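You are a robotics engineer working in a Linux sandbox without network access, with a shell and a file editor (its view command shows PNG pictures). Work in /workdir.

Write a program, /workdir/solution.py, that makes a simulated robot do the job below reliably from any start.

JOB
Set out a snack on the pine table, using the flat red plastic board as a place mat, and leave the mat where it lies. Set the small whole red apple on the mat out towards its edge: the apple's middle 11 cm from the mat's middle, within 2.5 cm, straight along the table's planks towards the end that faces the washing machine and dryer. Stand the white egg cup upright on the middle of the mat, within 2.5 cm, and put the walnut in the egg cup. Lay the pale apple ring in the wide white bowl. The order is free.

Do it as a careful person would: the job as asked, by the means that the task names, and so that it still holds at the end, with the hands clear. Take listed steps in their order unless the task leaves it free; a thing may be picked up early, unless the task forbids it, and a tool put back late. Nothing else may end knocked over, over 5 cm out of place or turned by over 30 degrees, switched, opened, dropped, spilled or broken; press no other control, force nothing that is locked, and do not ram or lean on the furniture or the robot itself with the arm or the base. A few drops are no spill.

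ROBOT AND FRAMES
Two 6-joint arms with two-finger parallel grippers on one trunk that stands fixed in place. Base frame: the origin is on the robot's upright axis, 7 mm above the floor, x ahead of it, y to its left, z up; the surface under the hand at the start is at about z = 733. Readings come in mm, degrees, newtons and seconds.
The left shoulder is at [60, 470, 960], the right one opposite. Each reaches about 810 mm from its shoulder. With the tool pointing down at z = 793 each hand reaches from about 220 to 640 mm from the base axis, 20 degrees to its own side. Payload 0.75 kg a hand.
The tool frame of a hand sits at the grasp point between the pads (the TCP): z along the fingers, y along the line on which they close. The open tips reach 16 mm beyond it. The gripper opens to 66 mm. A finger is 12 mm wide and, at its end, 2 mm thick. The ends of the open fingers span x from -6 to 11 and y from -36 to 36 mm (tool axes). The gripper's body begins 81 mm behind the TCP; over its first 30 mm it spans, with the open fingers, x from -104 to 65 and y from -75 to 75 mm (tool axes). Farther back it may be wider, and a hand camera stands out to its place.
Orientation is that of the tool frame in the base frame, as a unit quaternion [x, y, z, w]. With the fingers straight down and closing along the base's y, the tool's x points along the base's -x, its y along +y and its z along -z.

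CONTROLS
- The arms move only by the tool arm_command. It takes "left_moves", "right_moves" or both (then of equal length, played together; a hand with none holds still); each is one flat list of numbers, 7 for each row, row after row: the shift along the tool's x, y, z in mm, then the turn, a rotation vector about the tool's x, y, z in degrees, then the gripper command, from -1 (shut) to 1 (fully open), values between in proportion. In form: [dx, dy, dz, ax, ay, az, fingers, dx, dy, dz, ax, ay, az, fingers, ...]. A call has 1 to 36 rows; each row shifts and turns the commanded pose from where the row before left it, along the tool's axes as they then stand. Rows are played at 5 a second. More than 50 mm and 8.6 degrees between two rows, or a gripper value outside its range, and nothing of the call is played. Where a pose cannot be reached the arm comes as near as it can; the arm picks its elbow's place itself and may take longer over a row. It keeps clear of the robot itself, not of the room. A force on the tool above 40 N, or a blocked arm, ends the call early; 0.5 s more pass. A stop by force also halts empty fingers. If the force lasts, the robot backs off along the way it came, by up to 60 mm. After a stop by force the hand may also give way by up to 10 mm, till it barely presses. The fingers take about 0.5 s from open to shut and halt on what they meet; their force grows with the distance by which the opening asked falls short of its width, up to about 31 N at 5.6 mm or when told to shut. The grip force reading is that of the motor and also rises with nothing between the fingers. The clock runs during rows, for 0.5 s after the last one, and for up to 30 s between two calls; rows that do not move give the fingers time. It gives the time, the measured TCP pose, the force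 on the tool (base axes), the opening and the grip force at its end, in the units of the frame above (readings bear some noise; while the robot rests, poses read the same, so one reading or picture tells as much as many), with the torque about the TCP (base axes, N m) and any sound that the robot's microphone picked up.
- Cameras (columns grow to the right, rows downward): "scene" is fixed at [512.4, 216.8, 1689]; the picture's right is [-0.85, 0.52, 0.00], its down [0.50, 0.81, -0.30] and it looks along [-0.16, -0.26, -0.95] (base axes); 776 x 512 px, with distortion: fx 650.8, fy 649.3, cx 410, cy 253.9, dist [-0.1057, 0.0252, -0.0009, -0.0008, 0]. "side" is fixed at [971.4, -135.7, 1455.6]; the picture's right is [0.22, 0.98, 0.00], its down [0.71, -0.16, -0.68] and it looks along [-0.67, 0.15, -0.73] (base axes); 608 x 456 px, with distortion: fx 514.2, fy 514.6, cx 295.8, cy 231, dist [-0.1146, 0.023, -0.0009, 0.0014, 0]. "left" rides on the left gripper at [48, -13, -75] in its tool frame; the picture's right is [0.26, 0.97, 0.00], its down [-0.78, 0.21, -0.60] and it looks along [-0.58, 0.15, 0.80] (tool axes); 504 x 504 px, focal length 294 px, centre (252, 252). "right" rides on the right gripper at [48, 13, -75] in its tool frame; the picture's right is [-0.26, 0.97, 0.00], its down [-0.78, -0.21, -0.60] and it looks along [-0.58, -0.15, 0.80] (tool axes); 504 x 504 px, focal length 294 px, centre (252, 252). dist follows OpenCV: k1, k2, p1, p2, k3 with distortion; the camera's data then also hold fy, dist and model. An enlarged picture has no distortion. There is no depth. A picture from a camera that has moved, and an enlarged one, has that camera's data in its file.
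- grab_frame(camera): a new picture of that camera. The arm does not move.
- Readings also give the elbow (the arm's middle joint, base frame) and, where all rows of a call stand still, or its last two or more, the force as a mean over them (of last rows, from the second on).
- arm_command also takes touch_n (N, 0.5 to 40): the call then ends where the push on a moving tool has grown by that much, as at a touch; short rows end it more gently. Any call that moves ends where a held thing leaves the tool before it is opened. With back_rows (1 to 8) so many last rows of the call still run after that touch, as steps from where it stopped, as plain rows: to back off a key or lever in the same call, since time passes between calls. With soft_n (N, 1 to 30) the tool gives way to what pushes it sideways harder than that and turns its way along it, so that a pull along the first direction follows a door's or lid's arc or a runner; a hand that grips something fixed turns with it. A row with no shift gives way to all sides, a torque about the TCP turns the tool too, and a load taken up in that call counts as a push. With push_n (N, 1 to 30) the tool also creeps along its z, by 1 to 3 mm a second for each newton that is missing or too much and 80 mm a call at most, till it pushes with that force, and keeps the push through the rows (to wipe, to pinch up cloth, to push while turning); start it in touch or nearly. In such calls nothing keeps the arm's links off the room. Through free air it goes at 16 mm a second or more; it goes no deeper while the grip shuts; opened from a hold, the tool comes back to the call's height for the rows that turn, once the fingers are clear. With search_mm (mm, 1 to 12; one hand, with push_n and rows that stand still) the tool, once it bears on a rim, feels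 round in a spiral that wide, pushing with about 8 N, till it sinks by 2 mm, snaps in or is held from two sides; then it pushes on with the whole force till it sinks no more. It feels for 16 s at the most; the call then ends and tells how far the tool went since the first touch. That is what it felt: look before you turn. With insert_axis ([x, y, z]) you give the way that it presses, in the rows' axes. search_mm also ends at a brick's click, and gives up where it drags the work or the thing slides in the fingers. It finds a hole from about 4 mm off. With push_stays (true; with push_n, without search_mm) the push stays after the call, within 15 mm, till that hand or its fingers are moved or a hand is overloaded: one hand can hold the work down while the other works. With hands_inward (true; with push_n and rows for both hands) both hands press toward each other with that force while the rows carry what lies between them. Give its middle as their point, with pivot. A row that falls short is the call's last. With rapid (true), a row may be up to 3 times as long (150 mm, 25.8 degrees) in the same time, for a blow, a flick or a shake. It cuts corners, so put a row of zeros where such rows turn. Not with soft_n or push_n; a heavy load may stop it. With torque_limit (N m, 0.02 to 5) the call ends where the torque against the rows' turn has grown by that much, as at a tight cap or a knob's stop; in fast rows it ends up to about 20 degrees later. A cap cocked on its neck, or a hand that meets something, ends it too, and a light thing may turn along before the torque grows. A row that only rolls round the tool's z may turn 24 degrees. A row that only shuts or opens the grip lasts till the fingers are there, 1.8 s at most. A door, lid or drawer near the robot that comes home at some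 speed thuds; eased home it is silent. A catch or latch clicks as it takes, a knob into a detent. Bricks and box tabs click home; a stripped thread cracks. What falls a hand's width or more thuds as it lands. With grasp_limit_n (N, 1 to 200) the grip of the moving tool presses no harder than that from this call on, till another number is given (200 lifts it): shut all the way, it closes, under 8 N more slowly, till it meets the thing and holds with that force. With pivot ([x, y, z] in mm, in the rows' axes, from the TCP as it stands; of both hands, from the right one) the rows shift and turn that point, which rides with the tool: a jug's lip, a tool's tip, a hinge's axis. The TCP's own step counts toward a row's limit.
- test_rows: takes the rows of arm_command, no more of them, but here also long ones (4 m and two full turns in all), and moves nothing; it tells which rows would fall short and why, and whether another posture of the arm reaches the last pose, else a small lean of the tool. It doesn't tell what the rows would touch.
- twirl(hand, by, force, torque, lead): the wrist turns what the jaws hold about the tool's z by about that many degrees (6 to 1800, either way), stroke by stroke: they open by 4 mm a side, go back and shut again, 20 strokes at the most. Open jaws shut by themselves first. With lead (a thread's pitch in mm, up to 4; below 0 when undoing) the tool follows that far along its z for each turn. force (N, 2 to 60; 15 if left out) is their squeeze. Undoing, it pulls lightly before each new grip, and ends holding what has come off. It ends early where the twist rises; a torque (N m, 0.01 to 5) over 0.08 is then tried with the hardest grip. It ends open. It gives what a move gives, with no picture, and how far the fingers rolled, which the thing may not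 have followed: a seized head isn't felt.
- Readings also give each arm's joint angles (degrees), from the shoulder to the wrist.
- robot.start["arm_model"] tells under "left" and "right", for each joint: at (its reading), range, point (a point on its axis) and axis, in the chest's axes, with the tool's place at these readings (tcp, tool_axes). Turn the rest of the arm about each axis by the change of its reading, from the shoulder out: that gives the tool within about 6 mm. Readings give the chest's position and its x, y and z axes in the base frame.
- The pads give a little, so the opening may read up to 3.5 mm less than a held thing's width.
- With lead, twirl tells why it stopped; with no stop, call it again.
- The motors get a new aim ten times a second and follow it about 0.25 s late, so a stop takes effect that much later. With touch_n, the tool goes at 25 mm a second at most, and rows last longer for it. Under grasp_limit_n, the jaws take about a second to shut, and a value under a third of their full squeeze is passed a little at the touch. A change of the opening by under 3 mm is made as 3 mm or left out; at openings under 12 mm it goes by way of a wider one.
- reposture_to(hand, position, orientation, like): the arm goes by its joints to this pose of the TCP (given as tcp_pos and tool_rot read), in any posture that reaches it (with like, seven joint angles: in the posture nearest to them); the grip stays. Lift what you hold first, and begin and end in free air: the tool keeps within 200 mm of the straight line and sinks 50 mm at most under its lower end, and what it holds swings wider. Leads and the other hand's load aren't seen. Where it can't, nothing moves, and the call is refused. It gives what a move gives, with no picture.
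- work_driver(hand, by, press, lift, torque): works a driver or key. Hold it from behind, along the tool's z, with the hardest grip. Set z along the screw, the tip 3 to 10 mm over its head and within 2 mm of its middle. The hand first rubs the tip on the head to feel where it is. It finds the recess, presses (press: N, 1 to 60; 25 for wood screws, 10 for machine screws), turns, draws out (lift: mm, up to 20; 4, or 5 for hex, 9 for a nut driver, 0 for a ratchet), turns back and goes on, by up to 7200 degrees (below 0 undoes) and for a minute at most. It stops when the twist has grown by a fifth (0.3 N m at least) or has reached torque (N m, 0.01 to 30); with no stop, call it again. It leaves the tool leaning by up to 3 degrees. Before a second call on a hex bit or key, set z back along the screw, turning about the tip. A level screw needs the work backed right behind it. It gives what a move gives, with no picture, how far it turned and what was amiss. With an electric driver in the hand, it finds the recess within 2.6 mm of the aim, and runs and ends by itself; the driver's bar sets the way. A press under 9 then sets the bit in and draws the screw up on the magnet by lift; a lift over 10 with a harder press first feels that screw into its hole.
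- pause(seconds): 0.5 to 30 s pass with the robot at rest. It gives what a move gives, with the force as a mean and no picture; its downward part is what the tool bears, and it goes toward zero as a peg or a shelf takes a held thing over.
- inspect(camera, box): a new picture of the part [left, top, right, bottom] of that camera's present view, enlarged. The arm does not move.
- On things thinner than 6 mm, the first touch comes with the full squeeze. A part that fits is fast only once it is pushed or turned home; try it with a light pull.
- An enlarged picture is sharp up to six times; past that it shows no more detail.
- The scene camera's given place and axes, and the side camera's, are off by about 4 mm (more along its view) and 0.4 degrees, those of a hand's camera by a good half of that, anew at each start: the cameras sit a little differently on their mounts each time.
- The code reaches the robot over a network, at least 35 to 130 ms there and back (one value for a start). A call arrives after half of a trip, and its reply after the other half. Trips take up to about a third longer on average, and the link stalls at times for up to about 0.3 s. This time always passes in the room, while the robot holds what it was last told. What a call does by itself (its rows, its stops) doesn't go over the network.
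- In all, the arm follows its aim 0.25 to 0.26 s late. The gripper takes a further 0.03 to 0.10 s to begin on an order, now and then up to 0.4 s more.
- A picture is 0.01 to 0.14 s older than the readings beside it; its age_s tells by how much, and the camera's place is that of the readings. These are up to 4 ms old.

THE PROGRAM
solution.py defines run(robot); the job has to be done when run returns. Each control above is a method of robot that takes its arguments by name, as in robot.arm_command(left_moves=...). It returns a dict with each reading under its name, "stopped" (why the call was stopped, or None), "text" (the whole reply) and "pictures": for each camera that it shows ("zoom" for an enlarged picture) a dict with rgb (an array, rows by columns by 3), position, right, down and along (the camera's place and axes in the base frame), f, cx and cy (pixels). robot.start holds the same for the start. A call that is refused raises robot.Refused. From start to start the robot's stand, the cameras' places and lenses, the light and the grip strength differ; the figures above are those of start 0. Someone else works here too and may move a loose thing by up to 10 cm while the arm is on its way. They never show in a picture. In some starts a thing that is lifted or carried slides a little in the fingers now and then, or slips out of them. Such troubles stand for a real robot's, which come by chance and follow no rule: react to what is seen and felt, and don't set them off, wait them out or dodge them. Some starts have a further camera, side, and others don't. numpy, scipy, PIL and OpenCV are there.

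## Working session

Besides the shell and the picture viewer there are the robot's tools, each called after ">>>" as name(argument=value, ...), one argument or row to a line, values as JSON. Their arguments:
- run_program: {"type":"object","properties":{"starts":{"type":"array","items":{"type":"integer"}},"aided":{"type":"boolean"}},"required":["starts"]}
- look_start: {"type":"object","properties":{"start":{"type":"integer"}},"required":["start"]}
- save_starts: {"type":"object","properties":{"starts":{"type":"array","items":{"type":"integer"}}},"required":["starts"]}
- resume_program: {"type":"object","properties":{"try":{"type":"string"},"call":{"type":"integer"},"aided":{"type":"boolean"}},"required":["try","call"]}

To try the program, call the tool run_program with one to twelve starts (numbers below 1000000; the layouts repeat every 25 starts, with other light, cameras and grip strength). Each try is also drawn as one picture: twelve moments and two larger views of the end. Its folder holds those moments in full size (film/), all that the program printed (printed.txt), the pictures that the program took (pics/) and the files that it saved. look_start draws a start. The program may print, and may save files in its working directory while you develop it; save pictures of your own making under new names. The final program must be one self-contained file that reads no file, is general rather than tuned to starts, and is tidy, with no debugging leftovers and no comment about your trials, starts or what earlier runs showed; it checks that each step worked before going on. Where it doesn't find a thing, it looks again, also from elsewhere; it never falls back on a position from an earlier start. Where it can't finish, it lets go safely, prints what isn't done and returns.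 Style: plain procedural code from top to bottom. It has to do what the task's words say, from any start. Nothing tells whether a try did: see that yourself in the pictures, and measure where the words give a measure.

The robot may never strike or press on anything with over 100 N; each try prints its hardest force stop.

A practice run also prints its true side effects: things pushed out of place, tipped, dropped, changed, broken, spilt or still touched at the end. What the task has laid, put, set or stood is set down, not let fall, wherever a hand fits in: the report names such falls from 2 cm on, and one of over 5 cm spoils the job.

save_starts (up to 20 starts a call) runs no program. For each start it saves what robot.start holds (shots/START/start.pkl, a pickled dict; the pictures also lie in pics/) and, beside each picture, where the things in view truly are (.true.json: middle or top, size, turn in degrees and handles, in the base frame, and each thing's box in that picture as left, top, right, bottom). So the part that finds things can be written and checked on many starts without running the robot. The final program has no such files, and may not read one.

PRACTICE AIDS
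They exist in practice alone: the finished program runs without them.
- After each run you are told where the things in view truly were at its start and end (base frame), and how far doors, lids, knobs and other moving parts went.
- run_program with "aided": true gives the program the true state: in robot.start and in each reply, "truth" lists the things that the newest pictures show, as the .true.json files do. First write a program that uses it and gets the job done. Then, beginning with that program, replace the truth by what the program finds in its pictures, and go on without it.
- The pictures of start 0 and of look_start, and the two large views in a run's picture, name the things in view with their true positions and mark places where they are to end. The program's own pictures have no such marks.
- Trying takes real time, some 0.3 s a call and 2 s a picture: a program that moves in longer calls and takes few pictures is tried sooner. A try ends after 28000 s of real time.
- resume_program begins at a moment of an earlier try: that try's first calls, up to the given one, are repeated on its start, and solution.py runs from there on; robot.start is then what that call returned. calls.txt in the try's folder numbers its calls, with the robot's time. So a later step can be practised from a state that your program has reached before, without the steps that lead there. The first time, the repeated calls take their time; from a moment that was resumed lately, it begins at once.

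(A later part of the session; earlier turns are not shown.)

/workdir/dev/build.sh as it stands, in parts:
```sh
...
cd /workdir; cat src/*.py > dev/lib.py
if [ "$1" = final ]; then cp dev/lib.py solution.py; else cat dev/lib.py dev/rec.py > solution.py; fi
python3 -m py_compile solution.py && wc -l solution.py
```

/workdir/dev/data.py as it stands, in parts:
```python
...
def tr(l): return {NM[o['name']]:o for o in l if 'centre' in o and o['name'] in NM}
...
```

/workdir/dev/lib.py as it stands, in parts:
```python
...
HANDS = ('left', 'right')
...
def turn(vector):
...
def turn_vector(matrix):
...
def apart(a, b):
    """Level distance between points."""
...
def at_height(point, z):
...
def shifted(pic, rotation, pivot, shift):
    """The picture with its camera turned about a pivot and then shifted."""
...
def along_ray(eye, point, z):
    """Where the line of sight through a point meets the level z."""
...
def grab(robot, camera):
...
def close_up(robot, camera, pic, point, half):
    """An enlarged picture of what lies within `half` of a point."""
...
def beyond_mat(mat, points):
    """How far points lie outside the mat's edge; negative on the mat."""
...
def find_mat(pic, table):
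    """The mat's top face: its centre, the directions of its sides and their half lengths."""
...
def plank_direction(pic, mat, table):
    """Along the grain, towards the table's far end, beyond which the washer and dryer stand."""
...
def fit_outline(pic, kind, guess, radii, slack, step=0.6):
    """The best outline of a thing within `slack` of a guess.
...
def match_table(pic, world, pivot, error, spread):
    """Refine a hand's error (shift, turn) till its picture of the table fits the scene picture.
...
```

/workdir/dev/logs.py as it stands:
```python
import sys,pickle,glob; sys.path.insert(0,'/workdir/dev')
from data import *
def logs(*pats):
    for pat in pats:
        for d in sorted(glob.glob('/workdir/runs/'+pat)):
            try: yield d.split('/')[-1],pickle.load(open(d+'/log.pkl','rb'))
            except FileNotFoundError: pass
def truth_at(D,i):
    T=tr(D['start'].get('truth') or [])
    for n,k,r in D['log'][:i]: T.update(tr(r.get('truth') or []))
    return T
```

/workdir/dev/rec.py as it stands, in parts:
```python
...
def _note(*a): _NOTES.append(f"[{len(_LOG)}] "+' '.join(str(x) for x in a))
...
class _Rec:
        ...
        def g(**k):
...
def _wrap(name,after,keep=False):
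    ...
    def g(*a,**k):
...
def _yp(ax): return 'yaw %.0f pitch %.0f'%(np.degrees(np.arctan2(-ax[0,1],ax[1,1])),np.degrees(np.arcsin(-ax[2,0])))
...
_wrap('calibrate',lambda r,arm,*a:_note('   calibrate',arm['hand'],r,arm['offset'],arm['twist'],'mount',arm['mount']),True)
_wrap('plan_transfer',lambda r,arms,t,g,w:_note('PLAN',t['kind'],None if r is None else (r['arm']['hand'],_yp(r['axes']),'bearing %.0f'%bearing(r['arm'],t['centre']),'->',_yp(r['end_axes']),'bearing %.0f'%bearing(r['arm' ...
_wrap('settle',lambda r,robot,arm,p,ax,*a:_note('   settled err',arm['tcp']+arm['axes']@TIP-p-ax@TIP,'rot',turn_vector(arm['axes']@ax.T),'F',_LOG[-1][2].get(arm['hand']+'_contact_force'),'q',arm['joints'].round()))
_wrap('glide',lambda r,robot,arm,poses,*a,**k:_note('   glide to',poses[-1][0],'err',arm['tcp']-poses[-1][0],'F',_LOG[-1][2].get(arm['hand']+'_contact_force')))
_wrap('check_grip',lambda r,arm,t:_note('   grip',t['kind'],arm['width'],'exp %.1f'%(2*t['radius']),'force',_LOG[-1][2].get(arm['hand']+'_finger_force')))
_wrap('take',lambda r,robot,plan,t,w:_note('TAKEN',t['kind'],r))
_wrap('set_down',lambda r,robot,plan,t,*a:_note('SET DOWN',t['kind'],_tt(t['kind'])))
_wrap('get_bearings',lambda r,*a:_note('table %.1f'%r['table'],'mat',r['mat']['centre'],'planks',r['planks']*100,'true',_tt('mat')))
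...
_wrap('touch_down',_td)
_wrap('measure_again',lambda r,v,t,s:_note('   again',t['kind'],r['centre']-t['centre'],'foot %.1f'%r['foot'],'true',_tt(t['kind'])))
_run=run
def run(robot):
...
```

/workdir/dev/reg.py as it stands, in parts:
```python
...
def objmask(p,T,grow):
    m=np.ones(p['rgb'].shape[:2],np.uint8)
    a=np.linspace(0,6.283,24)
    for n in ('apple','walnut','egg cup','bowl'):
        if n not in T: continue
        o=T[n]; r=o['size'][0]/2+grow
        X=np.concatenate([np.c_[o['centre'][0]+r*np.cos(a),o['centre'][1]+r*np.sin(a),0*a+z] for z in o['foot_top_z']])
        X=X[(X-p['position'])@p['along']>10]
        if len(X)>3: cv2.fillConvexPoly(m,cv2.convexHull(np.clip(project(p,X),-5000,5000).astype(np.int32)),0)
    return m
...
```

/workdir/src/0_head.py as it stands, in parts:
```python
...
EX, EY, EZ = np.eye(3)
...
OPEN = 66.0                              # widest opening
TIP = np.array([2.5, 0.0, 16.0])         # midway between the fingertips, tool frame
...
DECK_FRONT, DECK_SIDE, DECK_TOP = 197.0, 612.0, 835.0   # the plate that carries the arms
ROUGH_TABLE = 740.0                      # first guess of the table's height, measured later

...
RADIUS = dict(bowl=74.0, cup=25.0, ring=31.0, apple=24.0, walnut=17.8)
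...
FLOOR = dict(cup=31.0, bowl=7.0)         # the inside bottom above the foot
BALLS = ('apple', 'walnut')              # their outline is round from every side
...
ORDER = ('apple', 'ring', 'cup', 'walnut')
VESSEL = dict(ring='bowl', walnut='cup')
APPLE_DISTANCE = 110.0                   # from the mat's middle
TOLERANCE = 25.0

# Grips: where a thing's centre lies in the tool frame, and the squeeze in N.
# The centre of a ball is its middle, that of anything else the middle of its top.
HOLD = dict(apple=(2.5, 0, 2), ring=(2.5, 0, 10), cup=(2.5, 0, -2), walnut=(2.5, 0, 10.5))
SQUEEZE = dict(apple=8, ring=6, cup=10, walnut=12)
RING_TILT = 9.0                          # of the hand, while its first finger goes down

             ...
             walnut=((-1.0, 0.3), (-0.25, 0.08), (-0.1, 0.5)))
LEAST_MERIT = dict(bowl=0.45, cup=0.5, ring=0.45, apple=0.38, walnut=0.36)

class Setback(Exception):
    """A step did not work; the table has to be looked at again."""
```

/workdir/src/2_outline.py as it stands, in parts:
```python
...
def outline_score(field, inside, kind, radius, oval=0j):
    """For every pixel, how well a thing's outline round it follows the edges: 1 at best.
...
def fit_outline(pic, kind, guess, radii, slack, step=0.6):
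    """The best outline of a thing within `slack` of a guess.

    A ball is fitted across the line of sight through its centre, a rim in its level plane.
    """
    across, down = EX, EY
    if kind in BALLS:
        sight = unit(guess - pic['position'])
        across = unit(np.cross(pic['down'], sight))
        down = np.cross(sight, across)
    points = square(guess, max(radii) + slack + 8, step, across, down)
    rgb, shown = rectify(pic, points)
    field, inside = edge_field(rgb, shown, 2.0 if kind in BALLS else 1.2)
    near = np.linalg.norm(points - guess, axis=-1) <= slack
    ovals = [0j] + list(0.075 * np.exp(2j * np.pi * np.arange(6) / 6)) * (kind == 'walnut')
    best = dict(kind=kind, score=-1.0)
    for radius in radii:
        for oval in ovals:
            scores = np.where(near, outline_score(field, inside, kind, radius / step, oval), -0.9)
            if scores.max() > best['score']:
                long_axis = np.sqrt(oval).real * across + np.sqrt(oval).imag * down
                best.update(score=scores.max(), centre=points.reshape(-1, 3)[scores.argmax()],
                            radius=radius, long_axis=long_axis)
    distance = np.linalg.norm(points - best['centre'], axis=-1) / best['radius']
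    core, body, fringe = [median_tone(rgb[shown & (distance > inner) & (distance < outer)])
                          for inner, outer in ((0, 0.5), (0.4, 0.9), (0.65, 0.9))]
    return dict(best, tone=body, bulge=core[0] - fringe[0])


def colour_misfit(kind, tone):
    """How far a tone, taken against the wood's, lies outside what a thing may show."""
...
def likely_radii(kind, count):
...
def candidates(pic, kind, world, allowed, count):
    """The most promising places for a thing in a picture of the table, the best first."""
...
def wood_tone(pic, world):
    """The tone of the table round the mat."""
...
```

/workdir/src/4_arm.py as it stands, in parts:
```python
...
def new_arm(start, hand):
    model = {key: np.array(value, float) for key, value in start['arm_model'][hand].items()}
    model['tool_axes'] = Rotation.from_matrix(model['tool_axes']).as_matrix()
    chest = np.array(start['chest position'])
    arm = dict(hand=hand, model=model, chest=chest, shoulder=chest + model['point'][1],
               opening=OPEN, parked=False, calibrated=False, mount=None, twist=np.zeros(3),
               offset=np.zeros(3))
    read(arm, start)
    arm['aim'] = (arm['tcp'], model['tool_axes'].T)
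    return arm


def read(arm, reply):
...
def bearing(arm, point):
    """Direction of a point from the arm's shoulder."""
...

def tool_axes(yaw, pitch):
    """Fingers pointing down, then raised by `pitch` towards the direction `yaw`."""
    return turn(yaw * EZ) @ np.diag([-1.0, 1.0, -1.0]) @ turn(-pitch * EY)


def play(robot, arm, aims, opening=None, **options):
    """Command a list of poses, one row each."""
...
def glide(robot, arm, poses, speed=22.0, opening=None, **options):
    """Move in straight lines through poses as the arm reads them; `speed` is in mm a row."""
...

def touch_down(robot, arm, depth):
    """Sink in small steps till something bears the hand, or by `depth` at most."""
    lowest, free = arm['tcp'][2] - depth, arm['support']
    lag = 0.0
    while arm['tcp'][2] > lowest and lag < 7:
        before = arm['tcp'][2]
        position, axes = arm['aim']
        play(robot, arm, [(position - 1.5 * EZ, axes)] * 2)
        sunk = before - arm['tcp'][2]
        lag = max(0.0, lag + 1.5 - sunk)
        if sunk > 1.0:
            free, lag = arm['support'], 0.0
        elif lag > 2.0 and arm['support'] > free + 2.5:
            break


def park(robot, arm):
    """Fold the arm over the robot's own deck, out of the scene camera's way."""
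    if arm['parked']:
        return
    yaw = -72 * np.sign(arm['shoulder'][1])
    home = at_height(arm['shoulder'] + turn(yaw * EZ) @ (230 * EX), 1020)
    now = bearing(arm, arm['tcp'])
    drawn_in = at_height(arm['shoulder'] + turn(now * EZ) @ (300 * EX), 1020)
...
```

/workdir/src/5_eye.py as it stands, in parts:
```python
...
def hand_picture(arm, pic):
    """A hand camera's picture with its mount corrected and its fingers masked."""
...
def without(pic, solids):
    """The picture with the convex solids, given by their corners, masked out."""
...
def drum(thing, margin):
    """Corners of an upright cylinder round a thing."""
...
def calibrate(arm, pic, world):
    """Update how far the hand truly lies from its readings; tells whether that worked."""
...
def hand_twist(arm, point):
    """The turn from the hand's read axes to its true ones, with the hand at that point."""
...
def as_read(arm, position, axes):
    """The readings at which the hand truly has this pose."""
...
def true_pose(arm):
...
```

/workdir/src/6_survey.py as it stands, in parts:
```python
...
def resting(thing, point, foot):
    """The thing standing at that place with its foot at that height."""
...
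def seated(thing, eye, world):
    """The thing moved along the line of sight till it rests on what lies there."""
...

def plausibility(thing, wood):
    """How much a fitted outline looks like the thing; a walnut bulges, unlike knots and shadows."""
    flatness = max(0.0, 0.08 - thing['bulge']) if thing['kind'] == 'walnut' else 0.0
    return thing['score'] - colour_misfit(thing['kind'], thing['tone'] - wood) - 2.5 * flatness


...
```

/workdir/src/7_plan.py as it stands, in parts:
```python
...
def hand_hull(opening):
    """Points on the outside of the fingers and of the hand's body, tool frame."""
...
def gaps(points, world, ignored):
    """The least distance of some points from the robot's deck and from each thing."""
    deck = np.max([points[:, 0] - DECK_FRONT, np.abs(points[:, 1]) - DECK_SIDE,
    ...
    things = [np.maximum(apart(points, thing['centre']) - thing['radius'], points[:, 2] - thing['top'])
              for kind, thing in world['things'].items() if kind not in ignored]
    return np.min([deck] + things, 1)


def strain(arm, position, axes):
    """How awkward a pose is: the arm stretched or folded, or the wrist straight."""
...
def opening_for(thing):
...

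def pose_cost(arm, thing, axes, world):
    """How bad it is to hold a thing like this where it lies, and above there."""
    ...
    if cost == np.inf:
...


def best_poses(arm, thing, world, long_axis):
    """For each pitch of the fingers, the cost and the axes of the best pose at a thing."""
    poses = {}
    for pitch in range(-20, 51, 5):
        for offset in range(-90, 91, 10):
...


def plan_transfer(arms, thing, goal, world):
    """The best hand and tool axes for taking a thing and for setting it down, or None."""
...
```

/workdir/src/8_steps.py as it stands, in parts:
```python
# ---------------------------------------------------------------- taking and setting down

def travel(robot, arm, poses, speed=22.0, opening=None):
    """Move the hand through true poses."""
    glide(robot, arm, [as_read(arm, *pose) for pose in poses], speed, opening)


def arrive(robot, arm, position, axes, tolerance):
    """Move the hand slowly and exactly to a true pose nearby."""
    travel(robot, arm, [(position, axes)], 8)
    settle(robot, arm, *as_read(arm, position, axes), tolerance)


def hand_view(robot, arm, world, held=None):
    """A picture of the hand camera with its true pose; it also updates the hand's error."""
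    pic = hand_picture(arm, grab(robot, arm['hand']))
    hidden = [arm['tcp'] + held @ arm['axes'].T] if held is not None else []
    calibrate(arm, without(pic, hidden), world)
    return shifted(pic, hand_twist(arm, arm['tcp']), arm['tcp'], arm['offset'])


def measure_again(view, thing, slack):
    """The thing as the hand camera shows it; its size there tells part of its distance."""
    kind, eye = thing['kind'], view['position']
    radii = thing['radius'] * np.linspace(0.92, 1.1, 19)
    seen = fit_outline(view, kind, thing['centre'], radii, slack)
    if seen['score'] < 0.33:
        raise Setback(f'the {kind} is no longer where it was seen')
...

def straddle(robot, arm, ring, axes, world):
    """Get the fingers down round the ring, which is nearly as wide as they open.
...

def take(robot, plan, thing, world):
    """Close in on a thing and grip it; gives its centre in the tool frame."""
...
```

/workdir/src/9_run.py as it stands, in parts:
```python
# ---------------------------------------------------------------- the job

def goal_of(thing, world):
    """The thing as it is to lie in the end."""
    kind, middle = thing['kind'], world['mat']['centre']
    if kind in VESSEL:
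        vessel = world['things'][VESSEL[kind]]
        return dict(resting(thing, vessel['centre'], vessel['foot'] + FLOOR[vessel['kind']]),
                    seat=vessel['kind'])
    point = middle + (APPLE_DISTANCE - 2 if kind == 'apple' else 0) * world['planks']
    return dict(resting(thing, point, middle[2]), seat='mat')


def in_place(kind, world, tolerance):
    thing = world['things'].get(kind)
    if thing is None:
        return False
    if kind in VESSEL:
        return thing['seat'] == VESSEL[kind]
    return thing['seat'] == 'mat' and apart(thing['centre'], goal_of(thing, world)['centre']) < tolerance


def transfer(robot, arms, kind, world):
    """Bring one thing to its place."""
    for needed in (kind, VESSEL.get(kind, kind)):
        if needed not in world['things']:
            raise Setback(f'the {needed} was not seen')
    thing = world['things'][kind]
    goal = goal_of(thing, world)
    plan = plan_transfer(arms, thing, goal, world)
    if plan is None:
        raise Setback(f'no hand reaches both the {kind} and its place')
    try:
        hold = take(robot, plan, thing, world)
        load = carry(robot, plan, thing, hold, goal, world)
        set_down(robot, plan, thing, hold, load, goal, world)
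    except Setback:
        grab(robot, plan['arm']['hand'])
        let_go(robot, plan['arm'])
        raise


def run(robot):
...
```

```bash
cd /workdir && cat > dev/jumps.py <<'E'
import sys; sys.path.insert(0,'/workdir/dev')
from logs import *
for n,D in logs(*sys.argv[1:]):
    T=tr(D['start']['truth']); last=D['start']; when={k:0 for k in T}
    for j,(c,k,r) in enumerate(D['log'],1):
        if 'time_s' in r: last=r
        for kind,o in tr(r.get('truth') or []).items():
            if kind in T:
                d=np.array(o['centre'])-T[kind]['centre']
                near=min(np.linalg.norm(np.array(last[h+'_tcp_pos'])-o['centre']) for h in HANDS)
                if np.linalg.norm(d)>2.5 and near>42: print(n,'call',when.get(kind),j,'t',last['time_s'],kind,T[kind]['centre'],d,'tilt',o['tilt'],'tcp dist %.0f'%near)
            T[kind]=o; when[kind]=j
E
python3 dev/jumps.py '009*' '010*' '003_start4' '005*' '006*'
python3 - <<'E'
import sys; sys.path.insert(0,'/workdir/dev')
from logs import *
for n,D in logs('009*','010*'):
    out=[]
    for name,i,a in D['calls']:
        if name=='fit_outline' and 'clear' in a[0] and a[4]==14:
            f=fit_outline(*a); g=fit_outline(a[0],a[1],a[2],a[3][::3],45)
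            out.append('%s %.2f/%.2f@%.0f'%(a[1][0],f['score'],g['score'],np.linalg.norm(g['centre']-a[2])))
    print(n,' '.join(out))
E
```

```text
010_start1 call 123 124 t 190.4 cup [414.0, -9.0, 791.0] [-3.  2.  0.] tilt 0 tcp dist 51
009_start0 a 0.51/0.52@8 r 0.84/0.77@1 b 0.62/0.62@1 c 0.75/0.74@3 w 0.53/0.55@2 c 0.69/0.69@3
010_start1 a 0.44/0.44@5 r 0.84/0.79@0 b 0.60/0.56@1 c 0.76/0.71@1 w 0.46/0.47@2 c 0.68/0.65@3
010_start12 a 0.63/0.63@3 r 0.85/0.81@1 b 0.38/0.38@1 c 0.76/0.77@3 w 0.61/0.61@1 c 0.52/0.52@1
010_start14 a 0.62/0.64@4 r 0.86/0.80@0 b 0.63/0.47@2 c 0.65/0.61@2 w 0.68/0.69@1 c 0.58/0.58@1
010_start3 a 0.51/0.51@2 r 0.85/0.85@1 b 0.68/0.52@2 c 0.75/0.72@1 w 0.53/0.55@28 c 0.65/0.63@5
010_start4 a 0.66/0.68@4 r 0.85/0.80@1 b 0.66/0.58@1 c 0.78/0.74@1 w 0.46/0.51@24 c 0.59/0.56@1
010_start7 a 0.22/0.28@15 a 0.22/0.27@15 a 0.21/0.27@15 a 0.21/0.26@15 r 0.85/0.82@3 b 0.62/0.62@2 c 0.85/0.86@1 w 0.53/0.55@2 c 0.75/0.73@1Traceback (most recent call last):
  File "/workdir/dev/jumps.py", line 5, in <module>
    for j,(c,k,r) in enumerate(D['log'],1):
          ^^^^^^^
ValueError: too many values to unpack (expected 3)
```

```bash
cd /workdir && python3 - <<'E'
p='src/0_head.py'; s=open(p).read()
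s=s.replace("walnut=(2.5, 0, 10.5))","walnut=(2.5, 0, 9))")
s=s.replace("TOLERANCE = 25.0\n","TOLERANCE = 25.0\nTRIES = 5                                # for each thing\n")
s=s.replace("ROUGH_TABLE = 740.0 ","CRUISE = DECK_TOP + 70                   # a height at which the hand is clear of everything\nROUGH_TABLE = 740.0 ")
open(p,'w').write(s)

p='src/2_outline.py'; s=open(p).read()
s=s.replace("""    near = np.linalg.norm(points - guess, axis=-1) <= slack
""","""    off = np.linalg.norm(points - guess, axis=-1) / slack
    doubt = np.where(off <= 1, 0.15 * off ** 2, 2.0)
""")
s=s.replace("np.where(near, outline_score(field, inside, kind, radius / step, oval), -0.9)","outline_score(field, inside, kind, radius / step, oval) - doubt")
s=s.replace("best = dict(kind=kind, score=-1.0)","best = dict(kind=kind, score=-np.inf)")
open(p,'w').write(s)

p='src/4_arm.py'; s=open(p).read()
s=s.replace("""twist=np.zeros(3),
               offset=np.zeros(3))""","""twist=np.zeros(3),
               offset=np.zeros(3), drags=[])""")
s=s[:s.index("def touch_down")]+'''def touch_down(robot, arm, depth):
    """Sink in small steps till something bears the hand, or by `depth` at most."""
    lowest, drag = arm['tcp'][2] - depth, np.percentile(arm['drags'], 70)
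    for _ in range(int(depth / 1.5) + 6):
        if arm['tcp'][2] < lowest or arm['support'] > drag + 2.5:
            break
        position, axes = arm['aim']
        play(robot, arm, [(position - 1.5 * EZ, axes)] * 2)


def park(robot, arm):
    """Fold the arm over the robot's own deck, out of the scene camera's way."""
    if arm['parked']:
        return
    if arm['tcp'][2] < CRUISE:
        glide(robot, arm, [(at_height(arm['tcp'], CRUISE), arm['axes'])])
    now, yaw = bearing(arm, arm['tcp']), -72 * np.sign(arm['shoulder'][1])
    glide(robot, arm, [(from_shoulder(arm, now, 300, 1020), tool_axes(now, 0)),
                       (from_shoulder(arm, yaw, 230, 1020), tool_axes(yaw, 0))], 28, OPEN)
    arm['parked'] = True


'''
s=s.replace("def tool_axes(",'''def from_shoulder(arm, yaw, distance, z):
    return at_height(arm['shoulder'] + turn(yaw * EZ) @ (distance * EX), z)


def tool_axes(''')
open(p,'w').write(s)

p='src/6_survey.py'; s=open(p).read()
s=s[:s.index("def plausibility")]+'''def goal_of(thing, world):
    """The thing as it is to lie in the end."""
    kind, middle = thing['kind'], world['mat']['centre']
    if kind in VESSEL:
        vessel = world['things'][VESSEL[kind]]
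        return dict(resting(thing, vessel['centre'], vessel['foot'] + FLOOR[VESSEL[kind]]),
                    seat=VESSEL[kind])
    point = middle + (APPLE_DISTANCE if kind == 'apple' else 0) * world['planks']
    return dict(resting(thing, point, middle[2]), seat='mat')


def merit_of(thing, wood):
    """How much a fitted outline looks like the thing; a ball bulges, unlike knots and shadows."""
    flatness = max(0.0, BULGE.get(thing['kind'], -np.inf) - thing['bulge'])
    return thing['score'] - colour_misfit(thing['kind'], thing['tone'] - wood) - 2.5 * flatness


def doubts(thing, world):
    """How often the hand camera has missed the thing at this place."""
    return sum(kind == thing['kind'] and apart(place, thing['centre']) < 6
               for kind, place in world['missed'])


def locate(pic, enlarge, kind, world):
    """Find a thing in a picture, first where it is expected; None if it is not seen."""
    eye, wood = pic['position'], wood_tone(pic, world)

    def allowed(points):
        free = (apart(points, world['mat']['centre']) < 430) & (points[..., 0] > DECK_FRONT - 30)
        for other in world['things'].values():
            if other['kind'] != 'bowl':
                covered = along_ray(eye, other['centre'], points[0, 0, 2])
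                free &= apart(points, covered) > other['radius'] + 5
        return free

    def examine(point):
        guess = seated(dict(kind=kind, centre=point, radius=RADIUS[kind]), eye, world)['centre']
        view = enlarge(guess, RADIUS[kind] + 30)
        thing = fit_outline(view, kind, guess, likely_radii(kind, 17), 14)
        return dict(seated(thing, eye, world), merit=merit_of(thing, wood))

    def rank(thing):
        return thing['merit'] - 0.2 * doubts(thing, world)

    found = [examine(world['expected'][kind])] if kind in world['expected'] else []
    if not found or rank(found[0]) < LEAST_MERIT[kind] + 0.15:
        places = candidates(pic, kind, world, allowed, 5 if kind in BALLS else 2)
        if VESSEL.get(kind) in world['things']:
            places.append(goal_of(dict(kind=kind, radius=RADIUS[kind]), world)['centre'])
        found += [examine(place) for place in places]
    return max((thing for thing in found if thing['merit'] > LEAST_MERIT[kind]),
               key=rank, default=None)


def search(robot, arms, kind, world):
    """Look for a thing with the hand cameras: where it is expected and beside the mat."""
    across = np.cross(EZ, world['planks'])
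    spots = [world['mat']['centre'] + distance * across for distance in (-200, 200)]
    if kind in world['expected']:
        spots.insert(0, world['expected'][kind])
    for spot in spots:
        arm = min(arms, key=lambda arm: apart(spot, arm['shoulder']))
        yaw, distance = bearing(arm, spot), np.clip(apart(spot, arm['shoulder']) - 40, 250, 440)
        pose = from_shoulder(arm, yaw, distance, world['table'] + 230), tool_axes(yaw, -10)
        for opening in (OPEN, 0):
            travel(robot, arm, [pose], 26, opening)
            view = hand_view(robot, arm, world)
            thing = locate(view, lambda *part: view, kind, world)
            if thing:
                break
        park(robot, arm)
        if thing:
            return thing
    return None


def survey(robot, arms, world):
    """Fold the arms away and find the mat and the things."""
    for arm in arms:
        park(robot, arm)
    camera = world['camera']
    pic = grab(robot, camera)
    world.update(picture=pic, mat=find_mat(pic, world['table']) or world['mat'], things={})
    for kind in RADIUS:
        thing = (locate(pic, lambda *part: close_up(robot, camera, pic, *part), kind, world)
                 or search(robot, arms, kind, world))
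        if thing:
            world['things'][kind] = thing
            world['expected'][kind] = thing['centre']


def get_bearings(robot, arms):
    """Find the mat, the planks' direction, the table's height and the hands' errors."""
    at_start = [dict(arm) for arm in arms]
    views = [hand_picture(arm, robot.start['pictures'][arm['hand']]) for arm in arms]
    for arm in arms:
        park(robot, arm)
    for camera in [name for name in ('scene', 'side') if name in robot.start['pictures']] * 2:
        pic = grab(robot, camera)
        mat = find_mat(pic, ROUGH_TABLE)
        if mat:
            break
    else:
        raise Setback('the mat was not seen')
    world = dict(camera=camera, picture=pic, mat=mat, table=ROUGH_TABLE, things={}, expected={},
                 missed=[])
    rises = [arm['offset'][2] for arm, view in zip(at_start, views) if calibrate(arm, view, world)]
    if rises:
        world['table'] -= np.mean(rises)
        world['mat'] = find_mat(pic, world['table']) or mat
    for arm, before, view in zip(arms, at_start, views):
        before.update(offset=np.zeros(3), calibrated=False)
        if calibrate(before, view, world):
            arm.update(offset=before['offset'], twist=before['twist'], calibrated=True)
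    world['planks'] = plank_direction(pic, world['mat'], world['table'])
    return world


'''
open(p,'w').write(s)

p='src/0_head.py'; s=open(p).read()
s=s.replace("LEAST_MERIT =","BULGE = dict(apple=0.02, walnut=0.08)     # how much brighter a ball is in its middle\nLEAST_MERIT =")
open(p,'w').write(s)

p='src/8_steps.py'; s=open(p).read()
moves=s[s.index("def travel"):s.index("def measure_again")]
straddle=s[s.index("def straddle"):s.index("def take")].replace("    grab(robot, arm['hand'])\n","")
open('src/5_eye.py','a').write(moves)
open(p,'w').write('''# ---------------------------------------------------------------- taking and setting down

def measure_again(view, thing, slack, world):
    """The thing as the hand camera shows it; a rim's size there tells part of its distance."""
    kind, eye = thing['kind'], view['position']
    radii = thing['radius'] * np.linspace(0.92, 1.1, 19)
    seen = fit_outline(view, kind, thing['centre'], radii, slack)
    if seen['score'] < 0.3:
        if doubts(thing, world):
            return thing
        world['missed'].append((kind, thing['centre']))
        raise Setback(f'the hand camera does not show the {kind} where it was seen')
    nearness = 1.0 if kind in BALLS else np.sqrt(seen['radius'] / thing['radius'])
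    shift = eye + (seen['centre'] - eye) / nearness - thing['centre']
    return resting(thing, thing['centre'] + shift, thing['foot'] + shift[2])


def holds(arm, thing):
    return arm['opening'] == 0 and -10 < arm['width'] - 2 * thing['radius'] < 8


def check_grip(arm, thing):
    if not holds(arm, thing):
        raise Setback(f"the {thing['kind']} is not between the fingers")


'''+straddle+'''def take(robot, arm, thing, axes, world):
    """Close in on a thing and grip it; gives its centre in the tool frame."""
    kind = thing['kind']
    reach, back = axes @ HOLD[kind], way_out(axes)
    clear = thing['top'] - (thing['centre'] - reach + axes @ TIP)[2]
    above = thing['centre'] - reach + (clear + 45) * back
    travel(robot, arm, [(at_height(above, CRUISE), axes), (above, axes)], 26, opening_for(thing))
    arm['drags'].append(arm['support'])
    seen = measure_again(hand_view(robot, arm, world), thing, 14, world)
    travel(robot, arm, [(seen['centre'] - reach + (clear + 16) * back, axes)], 8)
    arm['drags'].append(arm['support'])
    seen = measure_again(hand_view(robot, arm, world), dict(
        thing, centre=at_height(seen['centre'], thing['centre'][2])), 10, world)
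    if kind == 'ring':
        straddle(robot, arm, seen, axes, world)
    else:
        arrive(robot, arm, seen['centre'] - reach, axes, 2.2)
    play(robot, arm, [arm['aim']] * 3, 0, grasp_limit_n=SQUEEZE[kind])
    check_grip(arm, thing)
    position, axes = true_pose(arm)
    return axes.T @ (at_height(seen['centre'], thing['centre'][2]) - position) * [1, 0, 1]


def carry(robot, arm, thing, load, end, end_axes, world):
    """Lift a thing and carry it low over the table and over what stands there."""
    start, axes = true_pose(arm)
    hull = np.r_[hand_hull(arm['width']), load]
    swing = turn_vector(end_axes @ axes.T)
    poses = []
    for share in np.linspace(0, 1, 13):
        position, frame = start + share * (end - start), turn(share * swing) @ axes
        position[2] = world['mat']['centre'][2] + 18 - (hull @ frame.T)[:, 2].min()
        while gaps(position + hull @ frame.T, world, [thing['kind']]).min() < 20:
            position[2] += 2
        poses.append((position, frame))
    heights = [position[2] for position, _ in poses]
    way = [(at_height(position, max(heights[max(i - 2, 0):i + 3])), frame)
           for i, (position, frame) in enumerate(poses) if i % 3 == 0]
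    travel(robot, arm, way[:1], 10)
    check_grip(arm, thing)
    travel(robot, arm, way[1:], 18)
    check_grip(arm, thing)


def deliver(robot, arm, thing, hold, load, goal, axes, world):
    """Carry a held thing to a goal and lower it there; `load` is its hull in the tool frame."""
    carry(robot, arm, thing, load, goal['centre'] - axes @ hold, axes, world)
    view = hand_view(robot, arm, world, load)
    centre = goal['centre']
    if goal['seat'] in FLOOR:
        vessel = measure_again(view, world['things'][goal['seat']], 14, world)
        centre = at_height(vessel['centre'], centre[2])
    position = centre - axes @ hold
    if goal['seat'] == 'cup':
        # The fingers cannot open inside the cup, so their tips stay just above its rim.
        position[2] = vessel['top'] + 3 - (axes @ TIP)[2]
        arrive(robot, arm, position + 14 * EZ, axes, 2.0)
        arrive(robot, arm, position, axes, 2.5)
    else:
        travel(robot, arm, [(position + 6 * EZ, axes)], 8)
        touch_down(robot, arm, true_pose(arm)[0][2] - position[2] + 6)
    world['expected'][thing['kind']] = centre


def let_go(robot, arm):
    """Open the fingers, a little higher up if something hinders them, and draw the hand back."""
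    for _ in range(4):
        if arm['opening'] > 0:
            break
        play(robot, arm, [arm['aim']] * 4, arm['width'] + 12)
        if arm['width'] < arm['opening'] - 5:
            position, axes = true_pose(arm)
            play(robot, arm, [arm['aim']] * 3, 0)
            travel(robot, arm, [(position + 5 * EZ, axes)], 3)
    position, axes = true_pose(arm)
    travel(robot, arm, [(position + 45 * way_out(axes), axes)], 10)


def transfer(robot, thing, plan, world):
    """Bring a thing to its goal; if that fails on the way, put it back."""
    arm, axes, goal, end_axes = plan
    try:
        hold = take(robot, arm, thing, axes, world)
        load = (drum(thing, 0) - thing['centre']) @ axes + hold
        try:
            deliver(robot, arm, thing, hold, load, goal, end_axes, world)
        except Setback:
            play(robot, arm, [arm['aim']] * 3)
            if holds(arm, thing):
                deliver(robot, arm, thing, hold, load, thing, axes, world)
            raise
    finally:
        let_go(robot, arm)


''')

p='src/5_eye.py'; s=open(p).read()
s=s[:s.index("def hand_view")]+'''def hand_view(robot, arm, world, load=None):
    """A picture of the hand camera with its true pose; it also updates the hand's error."""
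    pic = hand_picture(arm, grab(robot, arm['hand']))
    if load is not None:
        pic = without(pic, [arm['tcp'] + load @ arm['axes'].T])
    calibrate(arm, pic, world)
    return shifted(pic, hand_twist(arm, arm['tcp']), arm['tcp'], arm['offset'])


'''
open(p,'w').write(s)

p='src/7_plan.py'; s=open(p).read()
s=s.replace("if kind not in ignored]","\n              if kind not in ignored and thing['seat'] != 'cup']").replace("items() \n","items()\n")
a=s.index("def pose_cost"); b=s.index("def best_poses")
s=s[:a]+'''def way_out(axes):
    """The hand's step back from a thing for each mm that it rises: half up, half along the fingers."""
    return (EZ - axes[:, 2]) / (1 - axes[2, 2])


def pose_cost(arm, thing, axes, world):
    """How bad it is to hold a thing like this where it lies, and to get there."""
    positions = [thing['centre'] - axes @ HOLD[thing['kind']] + rise * way_out(axes)
                 for rise in (0, 30, 75)]
    cost = max(strain(arm, *as_read(arm, position, axes)) for position in positions[::2])
    if cost == np.inf:
        return cost
    hand, mat = hand_hull(opening_for(thing)), world['mat']
    hull = np.concatenate([position + hand @ axes.T for position in positions])
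    over_mat = np.maximum(beyond_mat(mat, hull), hull[:, 2] - mat['centre'][2])
    if thing['seat'] != 'table':
        over_mat = over_mat[np.tile(hand[:, 2] < -30, 3)]
    spaces = np.r_[gaps(hull, world, [thing['kind'], thing['seat']]), over_mat.min()]
    return cost + np.sum((np.maximum(0, 16 - spaces) / 4) ** 2) if spaces.min() > -3 else np.inf


'''+s[b:]
s=s.replace("range(-20, 51, 5)","range(-20, 56, 5)")
s=s[:s.index("def plan_transfer")]+'''def plan_transfer(arms, thing, world):
    """The best hand, its axes at the thing, the goal and its axes there; None if there is no way."""
    kind, goal = thing['kind'], goal_of(thing, world)
    if gaps(drum(goal, 0), world, [kind, goal['seat']]).min() < 0:
        return None
    best, least = None, np.inf
    for arm in arms:
        ends = best_poses(arm, goal, world, np.zeros(3))
        for pitch, (cost, axes) in best_poses(arm, thing, world, thing['long_axis']).items():
            for end_pitch, (end_cost, end_axes) in ends.items():
                tilt = abs(end_pitch - pitch) / (MOST_TILT[kind] + 1)
                if tilt < 1 and cost + end_cost + 8 * tilt ** 2 < least:
                    best, least = (arm, axes, goal, end_axes), cost + end_cost + 8 * tilt ** 2
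    return best


'''
open(p,'w').write(s)
p='src/0_head.py'; s=open(p).read()
s=s.replace("RING_TILT =","MOST_TILT = dict(apple=0, ring=30, cup=0, walnut=60)     # between taking and setting down\nRING_TILT =")
open(p,'w').write(s)

open('src/9_run.py','w').write('''# ---------------------------------------------------------------- the job

def in_place(kind, world, tolerance):
    thing = world['things'].get(kind)
    if thing is None or thing['seat'] != VESSEL.get(kind, 'mat'):
        return False
    return kind in VESSEL or apart(thing['centre'], goal_of(thing, world)['centre']) < tolerance


def next_step(arms, world, tries):
    """The first thing that is out of place and can be brought there, and the plan for it."""
    things = world['things']
    for kind in ORDER:
        seen = kind in things and VESSEL.get(kind, kind) in things
        if seen and tries[kind] < TRIES and not in_place(kind, world, TOLERANCE - 7):
            plan = plan_transfer(arms, things[kind], world)
            if plan:
                return kind, plan
    return None, None


def run(robot):
    arms = [new_arm(robot.start, hand) for hand in HANDS]
    try:
        world = get_bearings(robot, arms)
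    except Setback as setback:
        print(f'Nothing is done: {setback}.')
        return
    tries = dict.fromkeys(ORDER, 0)
    for _ in range(len(ORDER) * TRIES + 3):
        try:
            survey(robot, arms, world)
            kind, plan = next_step(arms, world, tries)
            if plan is None:
                break
            tries[kind] += 1
            transfer(robot, world['things'][kind], plan, world)
        except Setback as setback:
            print(f'Looking again: {setback}.')
    for kind in ORDER:
        if not in_place(kind, world, TOLERANCE):
            print(f'Not done: the {kind} is not seen in its place.')
''')

p='dev/rec.py'; s=open(p).read()
a=s.index("_wrap('plan_transfer'"); b=s.index("_wrap('settle'")
s=s[:a]+"""_wrap('plan_transfer',lambda r,arms,t,w:_note('PLAN',t['kind'],None if r is None else (r[0]['hand'],_yp(r[1]),'bearing %.0f'%bearing(r[0],t['centre']),'->',_yp(r[3]),'bearing %.0f'%bearing(r[0],r[2]['centre']),'goal',r[2]['centre'])),True)
"""+s[b:]
s=s.replace("lambda r,robot,plan,t,w:_note('TAKEN'","lambda r,robot,arm,t,*a:_note('TAKEN'").replace("_wrap('set_down',lambda r,robot,plan,t,*a:","_wrap('transfer',lambda r,robot,t,*a:").replace("lambda r,v,t,s:_note('   again'","lambda r,v,t,s,w:_note('   again'")
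s=s.replace("_run=run","_wrap('merit_of',lambda r,t,w:_note('      merit %.2f'%r,[round(float(x),2) for x in t['tone']-w]),True)\n_wrap('search',lambda r,robot,arms,k,w:_note('SEARCH',k,r and r['centre']))\n_run=run")
open(p,'w').write(s)
E
dev/build.sh; rm -rf runs/002* runs/004* runs/008*
```

```text
1157 solution.py
```

>>> run_program(
  starts=[7],
  aided=true,
)

```text
start 7: the program ran to its end; ended at 313 s after 180 calls; force stops 0; side effects: egg cup tipped; walnut is still touched; egg cup is still touched; egg cup was dropped, not set down; egg cup was let fall 9 cm into its place; picture: runs/011_start7/film.png
truly, at the start (base frame, mm): apple middle [390.0, -247.0, 760.0], turned -88.0 degrees; plastic board middle [402.0, -37.0, 742.0], turned -88.0 degrees; egg cup middle [423.0, 194.0, 767.0], turned -88.0 degrees; walnut middle [283.0, 189.0, 753.0], turned -88.0 degrees; egg cup top [423.0, 194.0, 767.0], turned -88.0 degrees; apple ring middle [271.0, -262.0, 739.0], turned -88.0 degrees; white bowl top [541.0, -272.0, 743.0], turned -88.0 degrees; bowl middle [541.0, -272.0, 759.0], turned -88.0 degrees
truly, at the end (base frame, mm): apple middle [507.0, -40.0, 772.0], turned -119.0 degrees; plastic board middle [402.0, -37.0, 742.0], turned -88.0 degrees; egg cup middle [40.0, 250.0, 856.0], turned -88.0 degrees; walnut middle [-44.0, 234.0, 849.0], turned -79.0 degrees; egg cup top [40.0, 250.0, 856.0], turned -88.0 degrees; apple ring middle [537.0, -273.0, 746.0], turned -101.0 degrees; white bowl top [541.0, -272.0, 743.0], turned -88.0 degrees
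Not done: the cup is not seen in its place.
Not done: the walnut is not seen in its place.
```

```bash
cd /workdir && awk '/PLAN walnut/{p=1} p{print; n++} n>34{exit}' runs/011_start7/notes.txt | grep -v "match\|merit" | cut -c1-170; python3 - <<'E'
import pickle,re
D=pickle.load(open('/workdir/runs/011_start7/log.pkl','rb'))
i0=int(re.search(r'\[(\d+)\] SET DOWN walnut',open('/workdir/runs/011_start7/notes.txt').read()).group(1))
for i,(n,k,r) in enumerate(D['log'],1):
    if i0-6<=i<=i0+2:
        h='left'
        print(i,n,r.get('time_s'),r.get(h+'_tcp_pos'),r.get(h+'_contact_force'),r.get(h+'_gripper_width'),r.get(h+'_finger_force'), (k.get(h+'_moves') or [0])[-1]*33+33,[(o['name'],o['centre'],o['tilt']) for o in r['truth'] if 'centre' in o and o['name'] in('walnut','egg cup')])
E
```

```text
[119] PLAN walnut ('left', 'yaw -91 pitch 10', 'bearing -51', '->', 'yaw -56 pitch 20', 'bearing -56', 'goal', ([401.3, -40.9, 794.7]))
[120]    glide to [283.6 190.5 826.7] err [-1.7 -0.1  1. ] F [3.7, -3.2, 6.9]
[121]    calibrate left True [-0.4  5.6  2.1] [ 0.1  1.  -0.4] mount [-0.3 -2.  -0.3]
[121]    fit walnut sc 0.52 r 17.8/16.4 bulge 0.04 at [283.7 189.9 751.7] d [-1.7 -0.5  0. ] tone [4.66, 0.36, -0.67]
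[121]    again walnut [-1.7 -0.5  0. ] foot 736.7 true ([283.0, 189.0, 753.0], [39.0, 35.0, 33.0], 'tilt', 0)
[122]    glide to [282.3 186.3 796.8] err [-0.7  0.5 -0.5] F [-5.1, 7.0, 5.1]
[123]    calibrate left True [-0.5  6.7  2.1] [ 0.1  1.  -0.4] mount [-0.3 -2.  -0.3]
[123]    fit walnut sc 0.51 r 17.8/16.4 bulge -0.12 at [281.9 189.5 751.7] d [0. 0. 0.] tone [4.33, 0.39, -0.69]
[123]    again walnut [0. 0. 0.] foot 736.7 true ([283.0, 189.0, 753.0], [39.0, 35.0, 33.0], 'tilt', 0)
[124]    glide to [282.3 181.9 758.9] err [ 0.2 -0.8  0.9] F [-7.0, 10.5, 6.4]
[124]    settled err [ 0.3 -0.9  0.9] rot [-0.4 -0.4 -0. ] F [-7.0, 10.5, 6.4] q [ 49.  24.   0. 124.  17.  24. -58.]
[125]    grip walnut 33.6 exp 32.4 force 10.5
[125] TAKEN walnut [ 5.2 -0.   9.1]
[126]    glide to [282.8 179.3 790.2] err [ 2.  -0.1  0.9] F [-2.1, 3.0, -11.0]
[126]    grip walnut 33.6 exp 32.4 force 10.1
[127]    glide to [402.7 -49.1 856.5] err [-0.4  0.2  1.3] F [-15.5, 24.2, -0.7]
[127]    grip walnut 33.6 exp 32.4 force 10.0
[128]    calibrate left False [-0.5  6.7  2.1] [ 0.1  1.  -0.4] mount [-0.3 -2.  -0.3]
[128]    fit cup sc 0.70 r 26.0/25.0 bulge -0.26 at [401.3 -40.9 810.7] d [ 1.2 -0.6  0. ] tone [4.54, 0.11, -0.14]
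[128]    again cup [-0.   0.6  2.5] foot 751.2 true ([403.0, -42.0, 779.0], [50.0, 50.0, 62.0], 'tilt', 0)
[129]    glide to [402.7 -48.5 844. ] err [-1.   0.9 -0.7] F [2.2, -4.6, 5.5]
[129]    settled err [-1.   1.  -0.7] rot [ 0.4 -0.  -0.1] F [2.2, -4.6, 5.5] q [57. 48.  0. 59. -1. 53.  1.]
[130]    glide to [402.7 -48.5 830. ] err [ 0.8  1.8 -0.5] F [1.3, -4.0, 5.2]
[130]    settled err [ 0.9  1.8 -0.5] rot [ 0.1 -0.1  0.2] F [1.3, -4.0, 5.2] q [56. 49.  0. 60. -1. 50.  1.]
[133]    glide to [404.4 -46.5 835. ] err [1.8 0.1 3.4] F [7.9, -13.2, -4.9]
[135]    glide to [401.3 -39.8 883.7] err [-1.6  2.8 -4.8] F [-1.3, 1.6, -9.8]
[135] SET DOWN walnut ([403.0, -31.0, 840.0], [39.0, 35.0, 33.0], 'tilt', 40)
[136]    glide to [399.7 -37.  905. ] err [ 0.5 -0.3 -0.8] F [-1.4, 3.6, -10.3]
[137]    glide to [ 131.   251.2 1020. ] err [-3.5  2.2  0.2] F [4.3, -11.8, 5.4]
[139]    fit bowl sc 0.85 r 74.8/74.0 bulge 0.15 at [ 537.4 -270.9  782.7] d [0. 0. 0.] tone [5.2, -0.0, 0.02]
129 arm_command 190.5 [401.7, -47.6, 843.3] [2.2, -4.6, 5.5] 33.6 10.1 0.0 [('egg cup', [403.0, -42.0, 779.0], 0), ('walnut', [403.0, -41.0, 834.0], 9)]
130 arm_command 192.1 [403.5, -46.7, 829.5] [1.3, -4.0, 5.2] 33.6 9.8 0.0 [('egg cup', [403.0, -42.0, 779.0], 0), ('walnut', [405.0, -40.0, 820.0], 9)]
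131 arm_command 198.7 [404.4, -46.5, 830.0] [-1.5, 2.9, 2.3] 39.3 0.1 45.6 [('egg cup', [404.0, -41.0, 780.0], 2), ('walnut', [406.0, -41.0, 797.0], 5)]
132 arm_command 204.7 [403.8, -47.1, 829.8] [2.7, -6.8, 1.5] 27.6 9.2 0.0 [('egg cup', [409.0, -38.0, 780.0], 2), ('walnut', [408.0, -39.0, 798.0], 38)]
133 arm_command 206.3 [406.2, -46.4, 838.4] [7.9, -13.2, -4.9] 14.1 0.4 0.0 [('egg cup', [411.0, -41.0, 784.0], 17), ('walnut', [413.0, -39.0, 801.0], 51)]
134 arm_command 207.8 [406.1, -46.5, 838.7] [7.1, -10.4, -5.1] 26.1 0.0 26.1 [('egg cup', [405.0, -45.0, 784.0], 18), ('walnut', [410.0, -41.0, 801.0], 42)]
135 arm_command 210.0 [399.7, -37.0, 878.9] [-1.3, 1.6, -9.8] 26.1 0.1 26.1 [('egg cup', [397.0, -36.0, 824.0], 20), ('walnut', [403.0, -31.0, 840.0], 40)]
136 arm_command 211.6 [400.2, -37.3, 904.2] [-1.4, 3.6, -10.3] 26.1 0.0 26.1 [('egg cup', [397.0, -38.0, 849.0], 23), ('walnut', [402.0, -33.0, 865.0], 37)]
137 arm_command 216.2 [127.5, 253.4, 1020.2] [4.3, -11.8, 5.4] 66.0 0.3 66.0 [('egg cup', [95.0, 258.0, 966.0], 31), ('walnut', [105.0, 260.0, 980.0], 17)]
```

```bash
cd /workdir && python3 - <<'E'
import sys,re; sys.path.insert(0,'/workdir/dev')
from logs import *
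import lib
for n,D in logs('009*','010*','011*'):
    txt=open(f'runs/{n}/notes.txt').read()
    table=float(re.search(r'table ([\d.]+) mat',txt).group(1))
    m=re.search(r'\[(\d+)\]\s+touch depth 14.0.*tips z \[([\d.]+), ([\d.]+)\]',txt)
    it=int(m.group(1)); tip=min(float(m.group(2)),float(m.group(3)))
    T=truth_at(D,0)
    fits=[(i,a) for name,i,a in D['calls'] if name=='fit_outline' and a[1]=='ring' and i<it]
    r0=np.mean(fits[-1][1][3])/1.01
    out=''
    for i,a in fits[-2:]:
        f=fit_outline(a[0],'ring',a[2],np.arange(29,35,.1),8,.4)
        h=a[0]['position'][2]-a[2][2]
        out+=' ringz %+.1f (r %.1f)'%(a[0]['position'][2]-h*r0/f['radius']-6-table,f['radius'])
    cal=[(i,a) for name,i,a in D['calls'] if name=='calibrate' and i<it][-2:]
    for i,(arm,pic,world) in cal:
        known=np.r_[arm['offset'],turn(bearing(arm,arm['tcp'])*EZ)@arm['twist']]
        e1,l=match_table(pic,world,arm['tcp'],known,np.repeat([3.,1],3))
        e2,l2=match_table(pic,world,arm['tcp'],known,np.repeat([12.,4],3))
        out+=' | off %.1f/%.1f l %.2f'%(e1[2],e2[2],l)
    print(n,'table err %+.1f'%(table-T['mat']['foot_top_z'][0]),'touch %+.1f'%(tip-table),'r0 %.1f'%r0,out,arm['mount'],arm['width'])
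E
```

```text
009_start0 table err +3.4 touch -0.6 r0 31.3  ringz -0.2 (r 31.3) ringz -0.4 (r 31.2) | off 2.6/2.8 l 0.74 | off 3.2/3.6 l 0.67 [-0.9  -0.   -0.45] 65.5
010_start1 table err -4.0 touch +1.5 r0 31.7  ringz +0.1 (r 31.7) ringz +0.1 (r 31.7) | off -3.5/-3.6 l 0.68 | off -3.3/-2.8 l 0.64 [-2.4   0.75  5.1 ] 65.9
010_start12 table err +1.0 touch +1.8 r0 31.7  ringz -0.0 (r 31.7) ringz +0.6 (r 31.9) | off 1.5/2.5 l 0.64 | off 2.1/2.4 l 0.56 [-0.3 -0.6 -0.6] 65.9
010_start14 table err -1.2 touch +2.1 r0 31.3  ringz +2.9 (r 32.0) ringz +2.3 (r 31.6) | off -2.3/-2.6 l 0.77 | off -2.2/-2.5 l 0.71 [1.65 1.05 0.15] 65.5
010_start3 table err -1.2 touch +2.6 r0 31.7  ringz +2.1 (r 32.2) ringz +1.7 (r 31.8) | off 0.4/-0.3 l 0.63 | off -0.0/-0.3 l 0.54 [-2.55  0.6   1.95] 66.0
010_start4 table err +1.9 touch +0.1 r0 31.7  ringz +0.0 (r 31.7) ringz +0.0 (r 31.7) | off 1.9/2.4 l 0.68 | off 2.0/1.8 l 0.53 [-1.05  1.05  2.4 ] 65.9
010_start7 table err +0.7 touch +3.6 r0 31.7  ringz +2.7 (r 32.3) ringz +2.1 (r 31.9) | off 2.2/1.7 l 0.55 | off 1.8/1.4 l 0.46 [-0.3  -1.05  0.15] 66.0
011_start7 table err +0.7 touch +2.7 r0 31.7  ringz +2.7 (r 32.3) ringz +1.8 (r 32.2) | off 2.2/1.8 l 0.64 | off 1.6/1.0 l 0.57 [-0.3  -1.05  0.15] 65.7
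```

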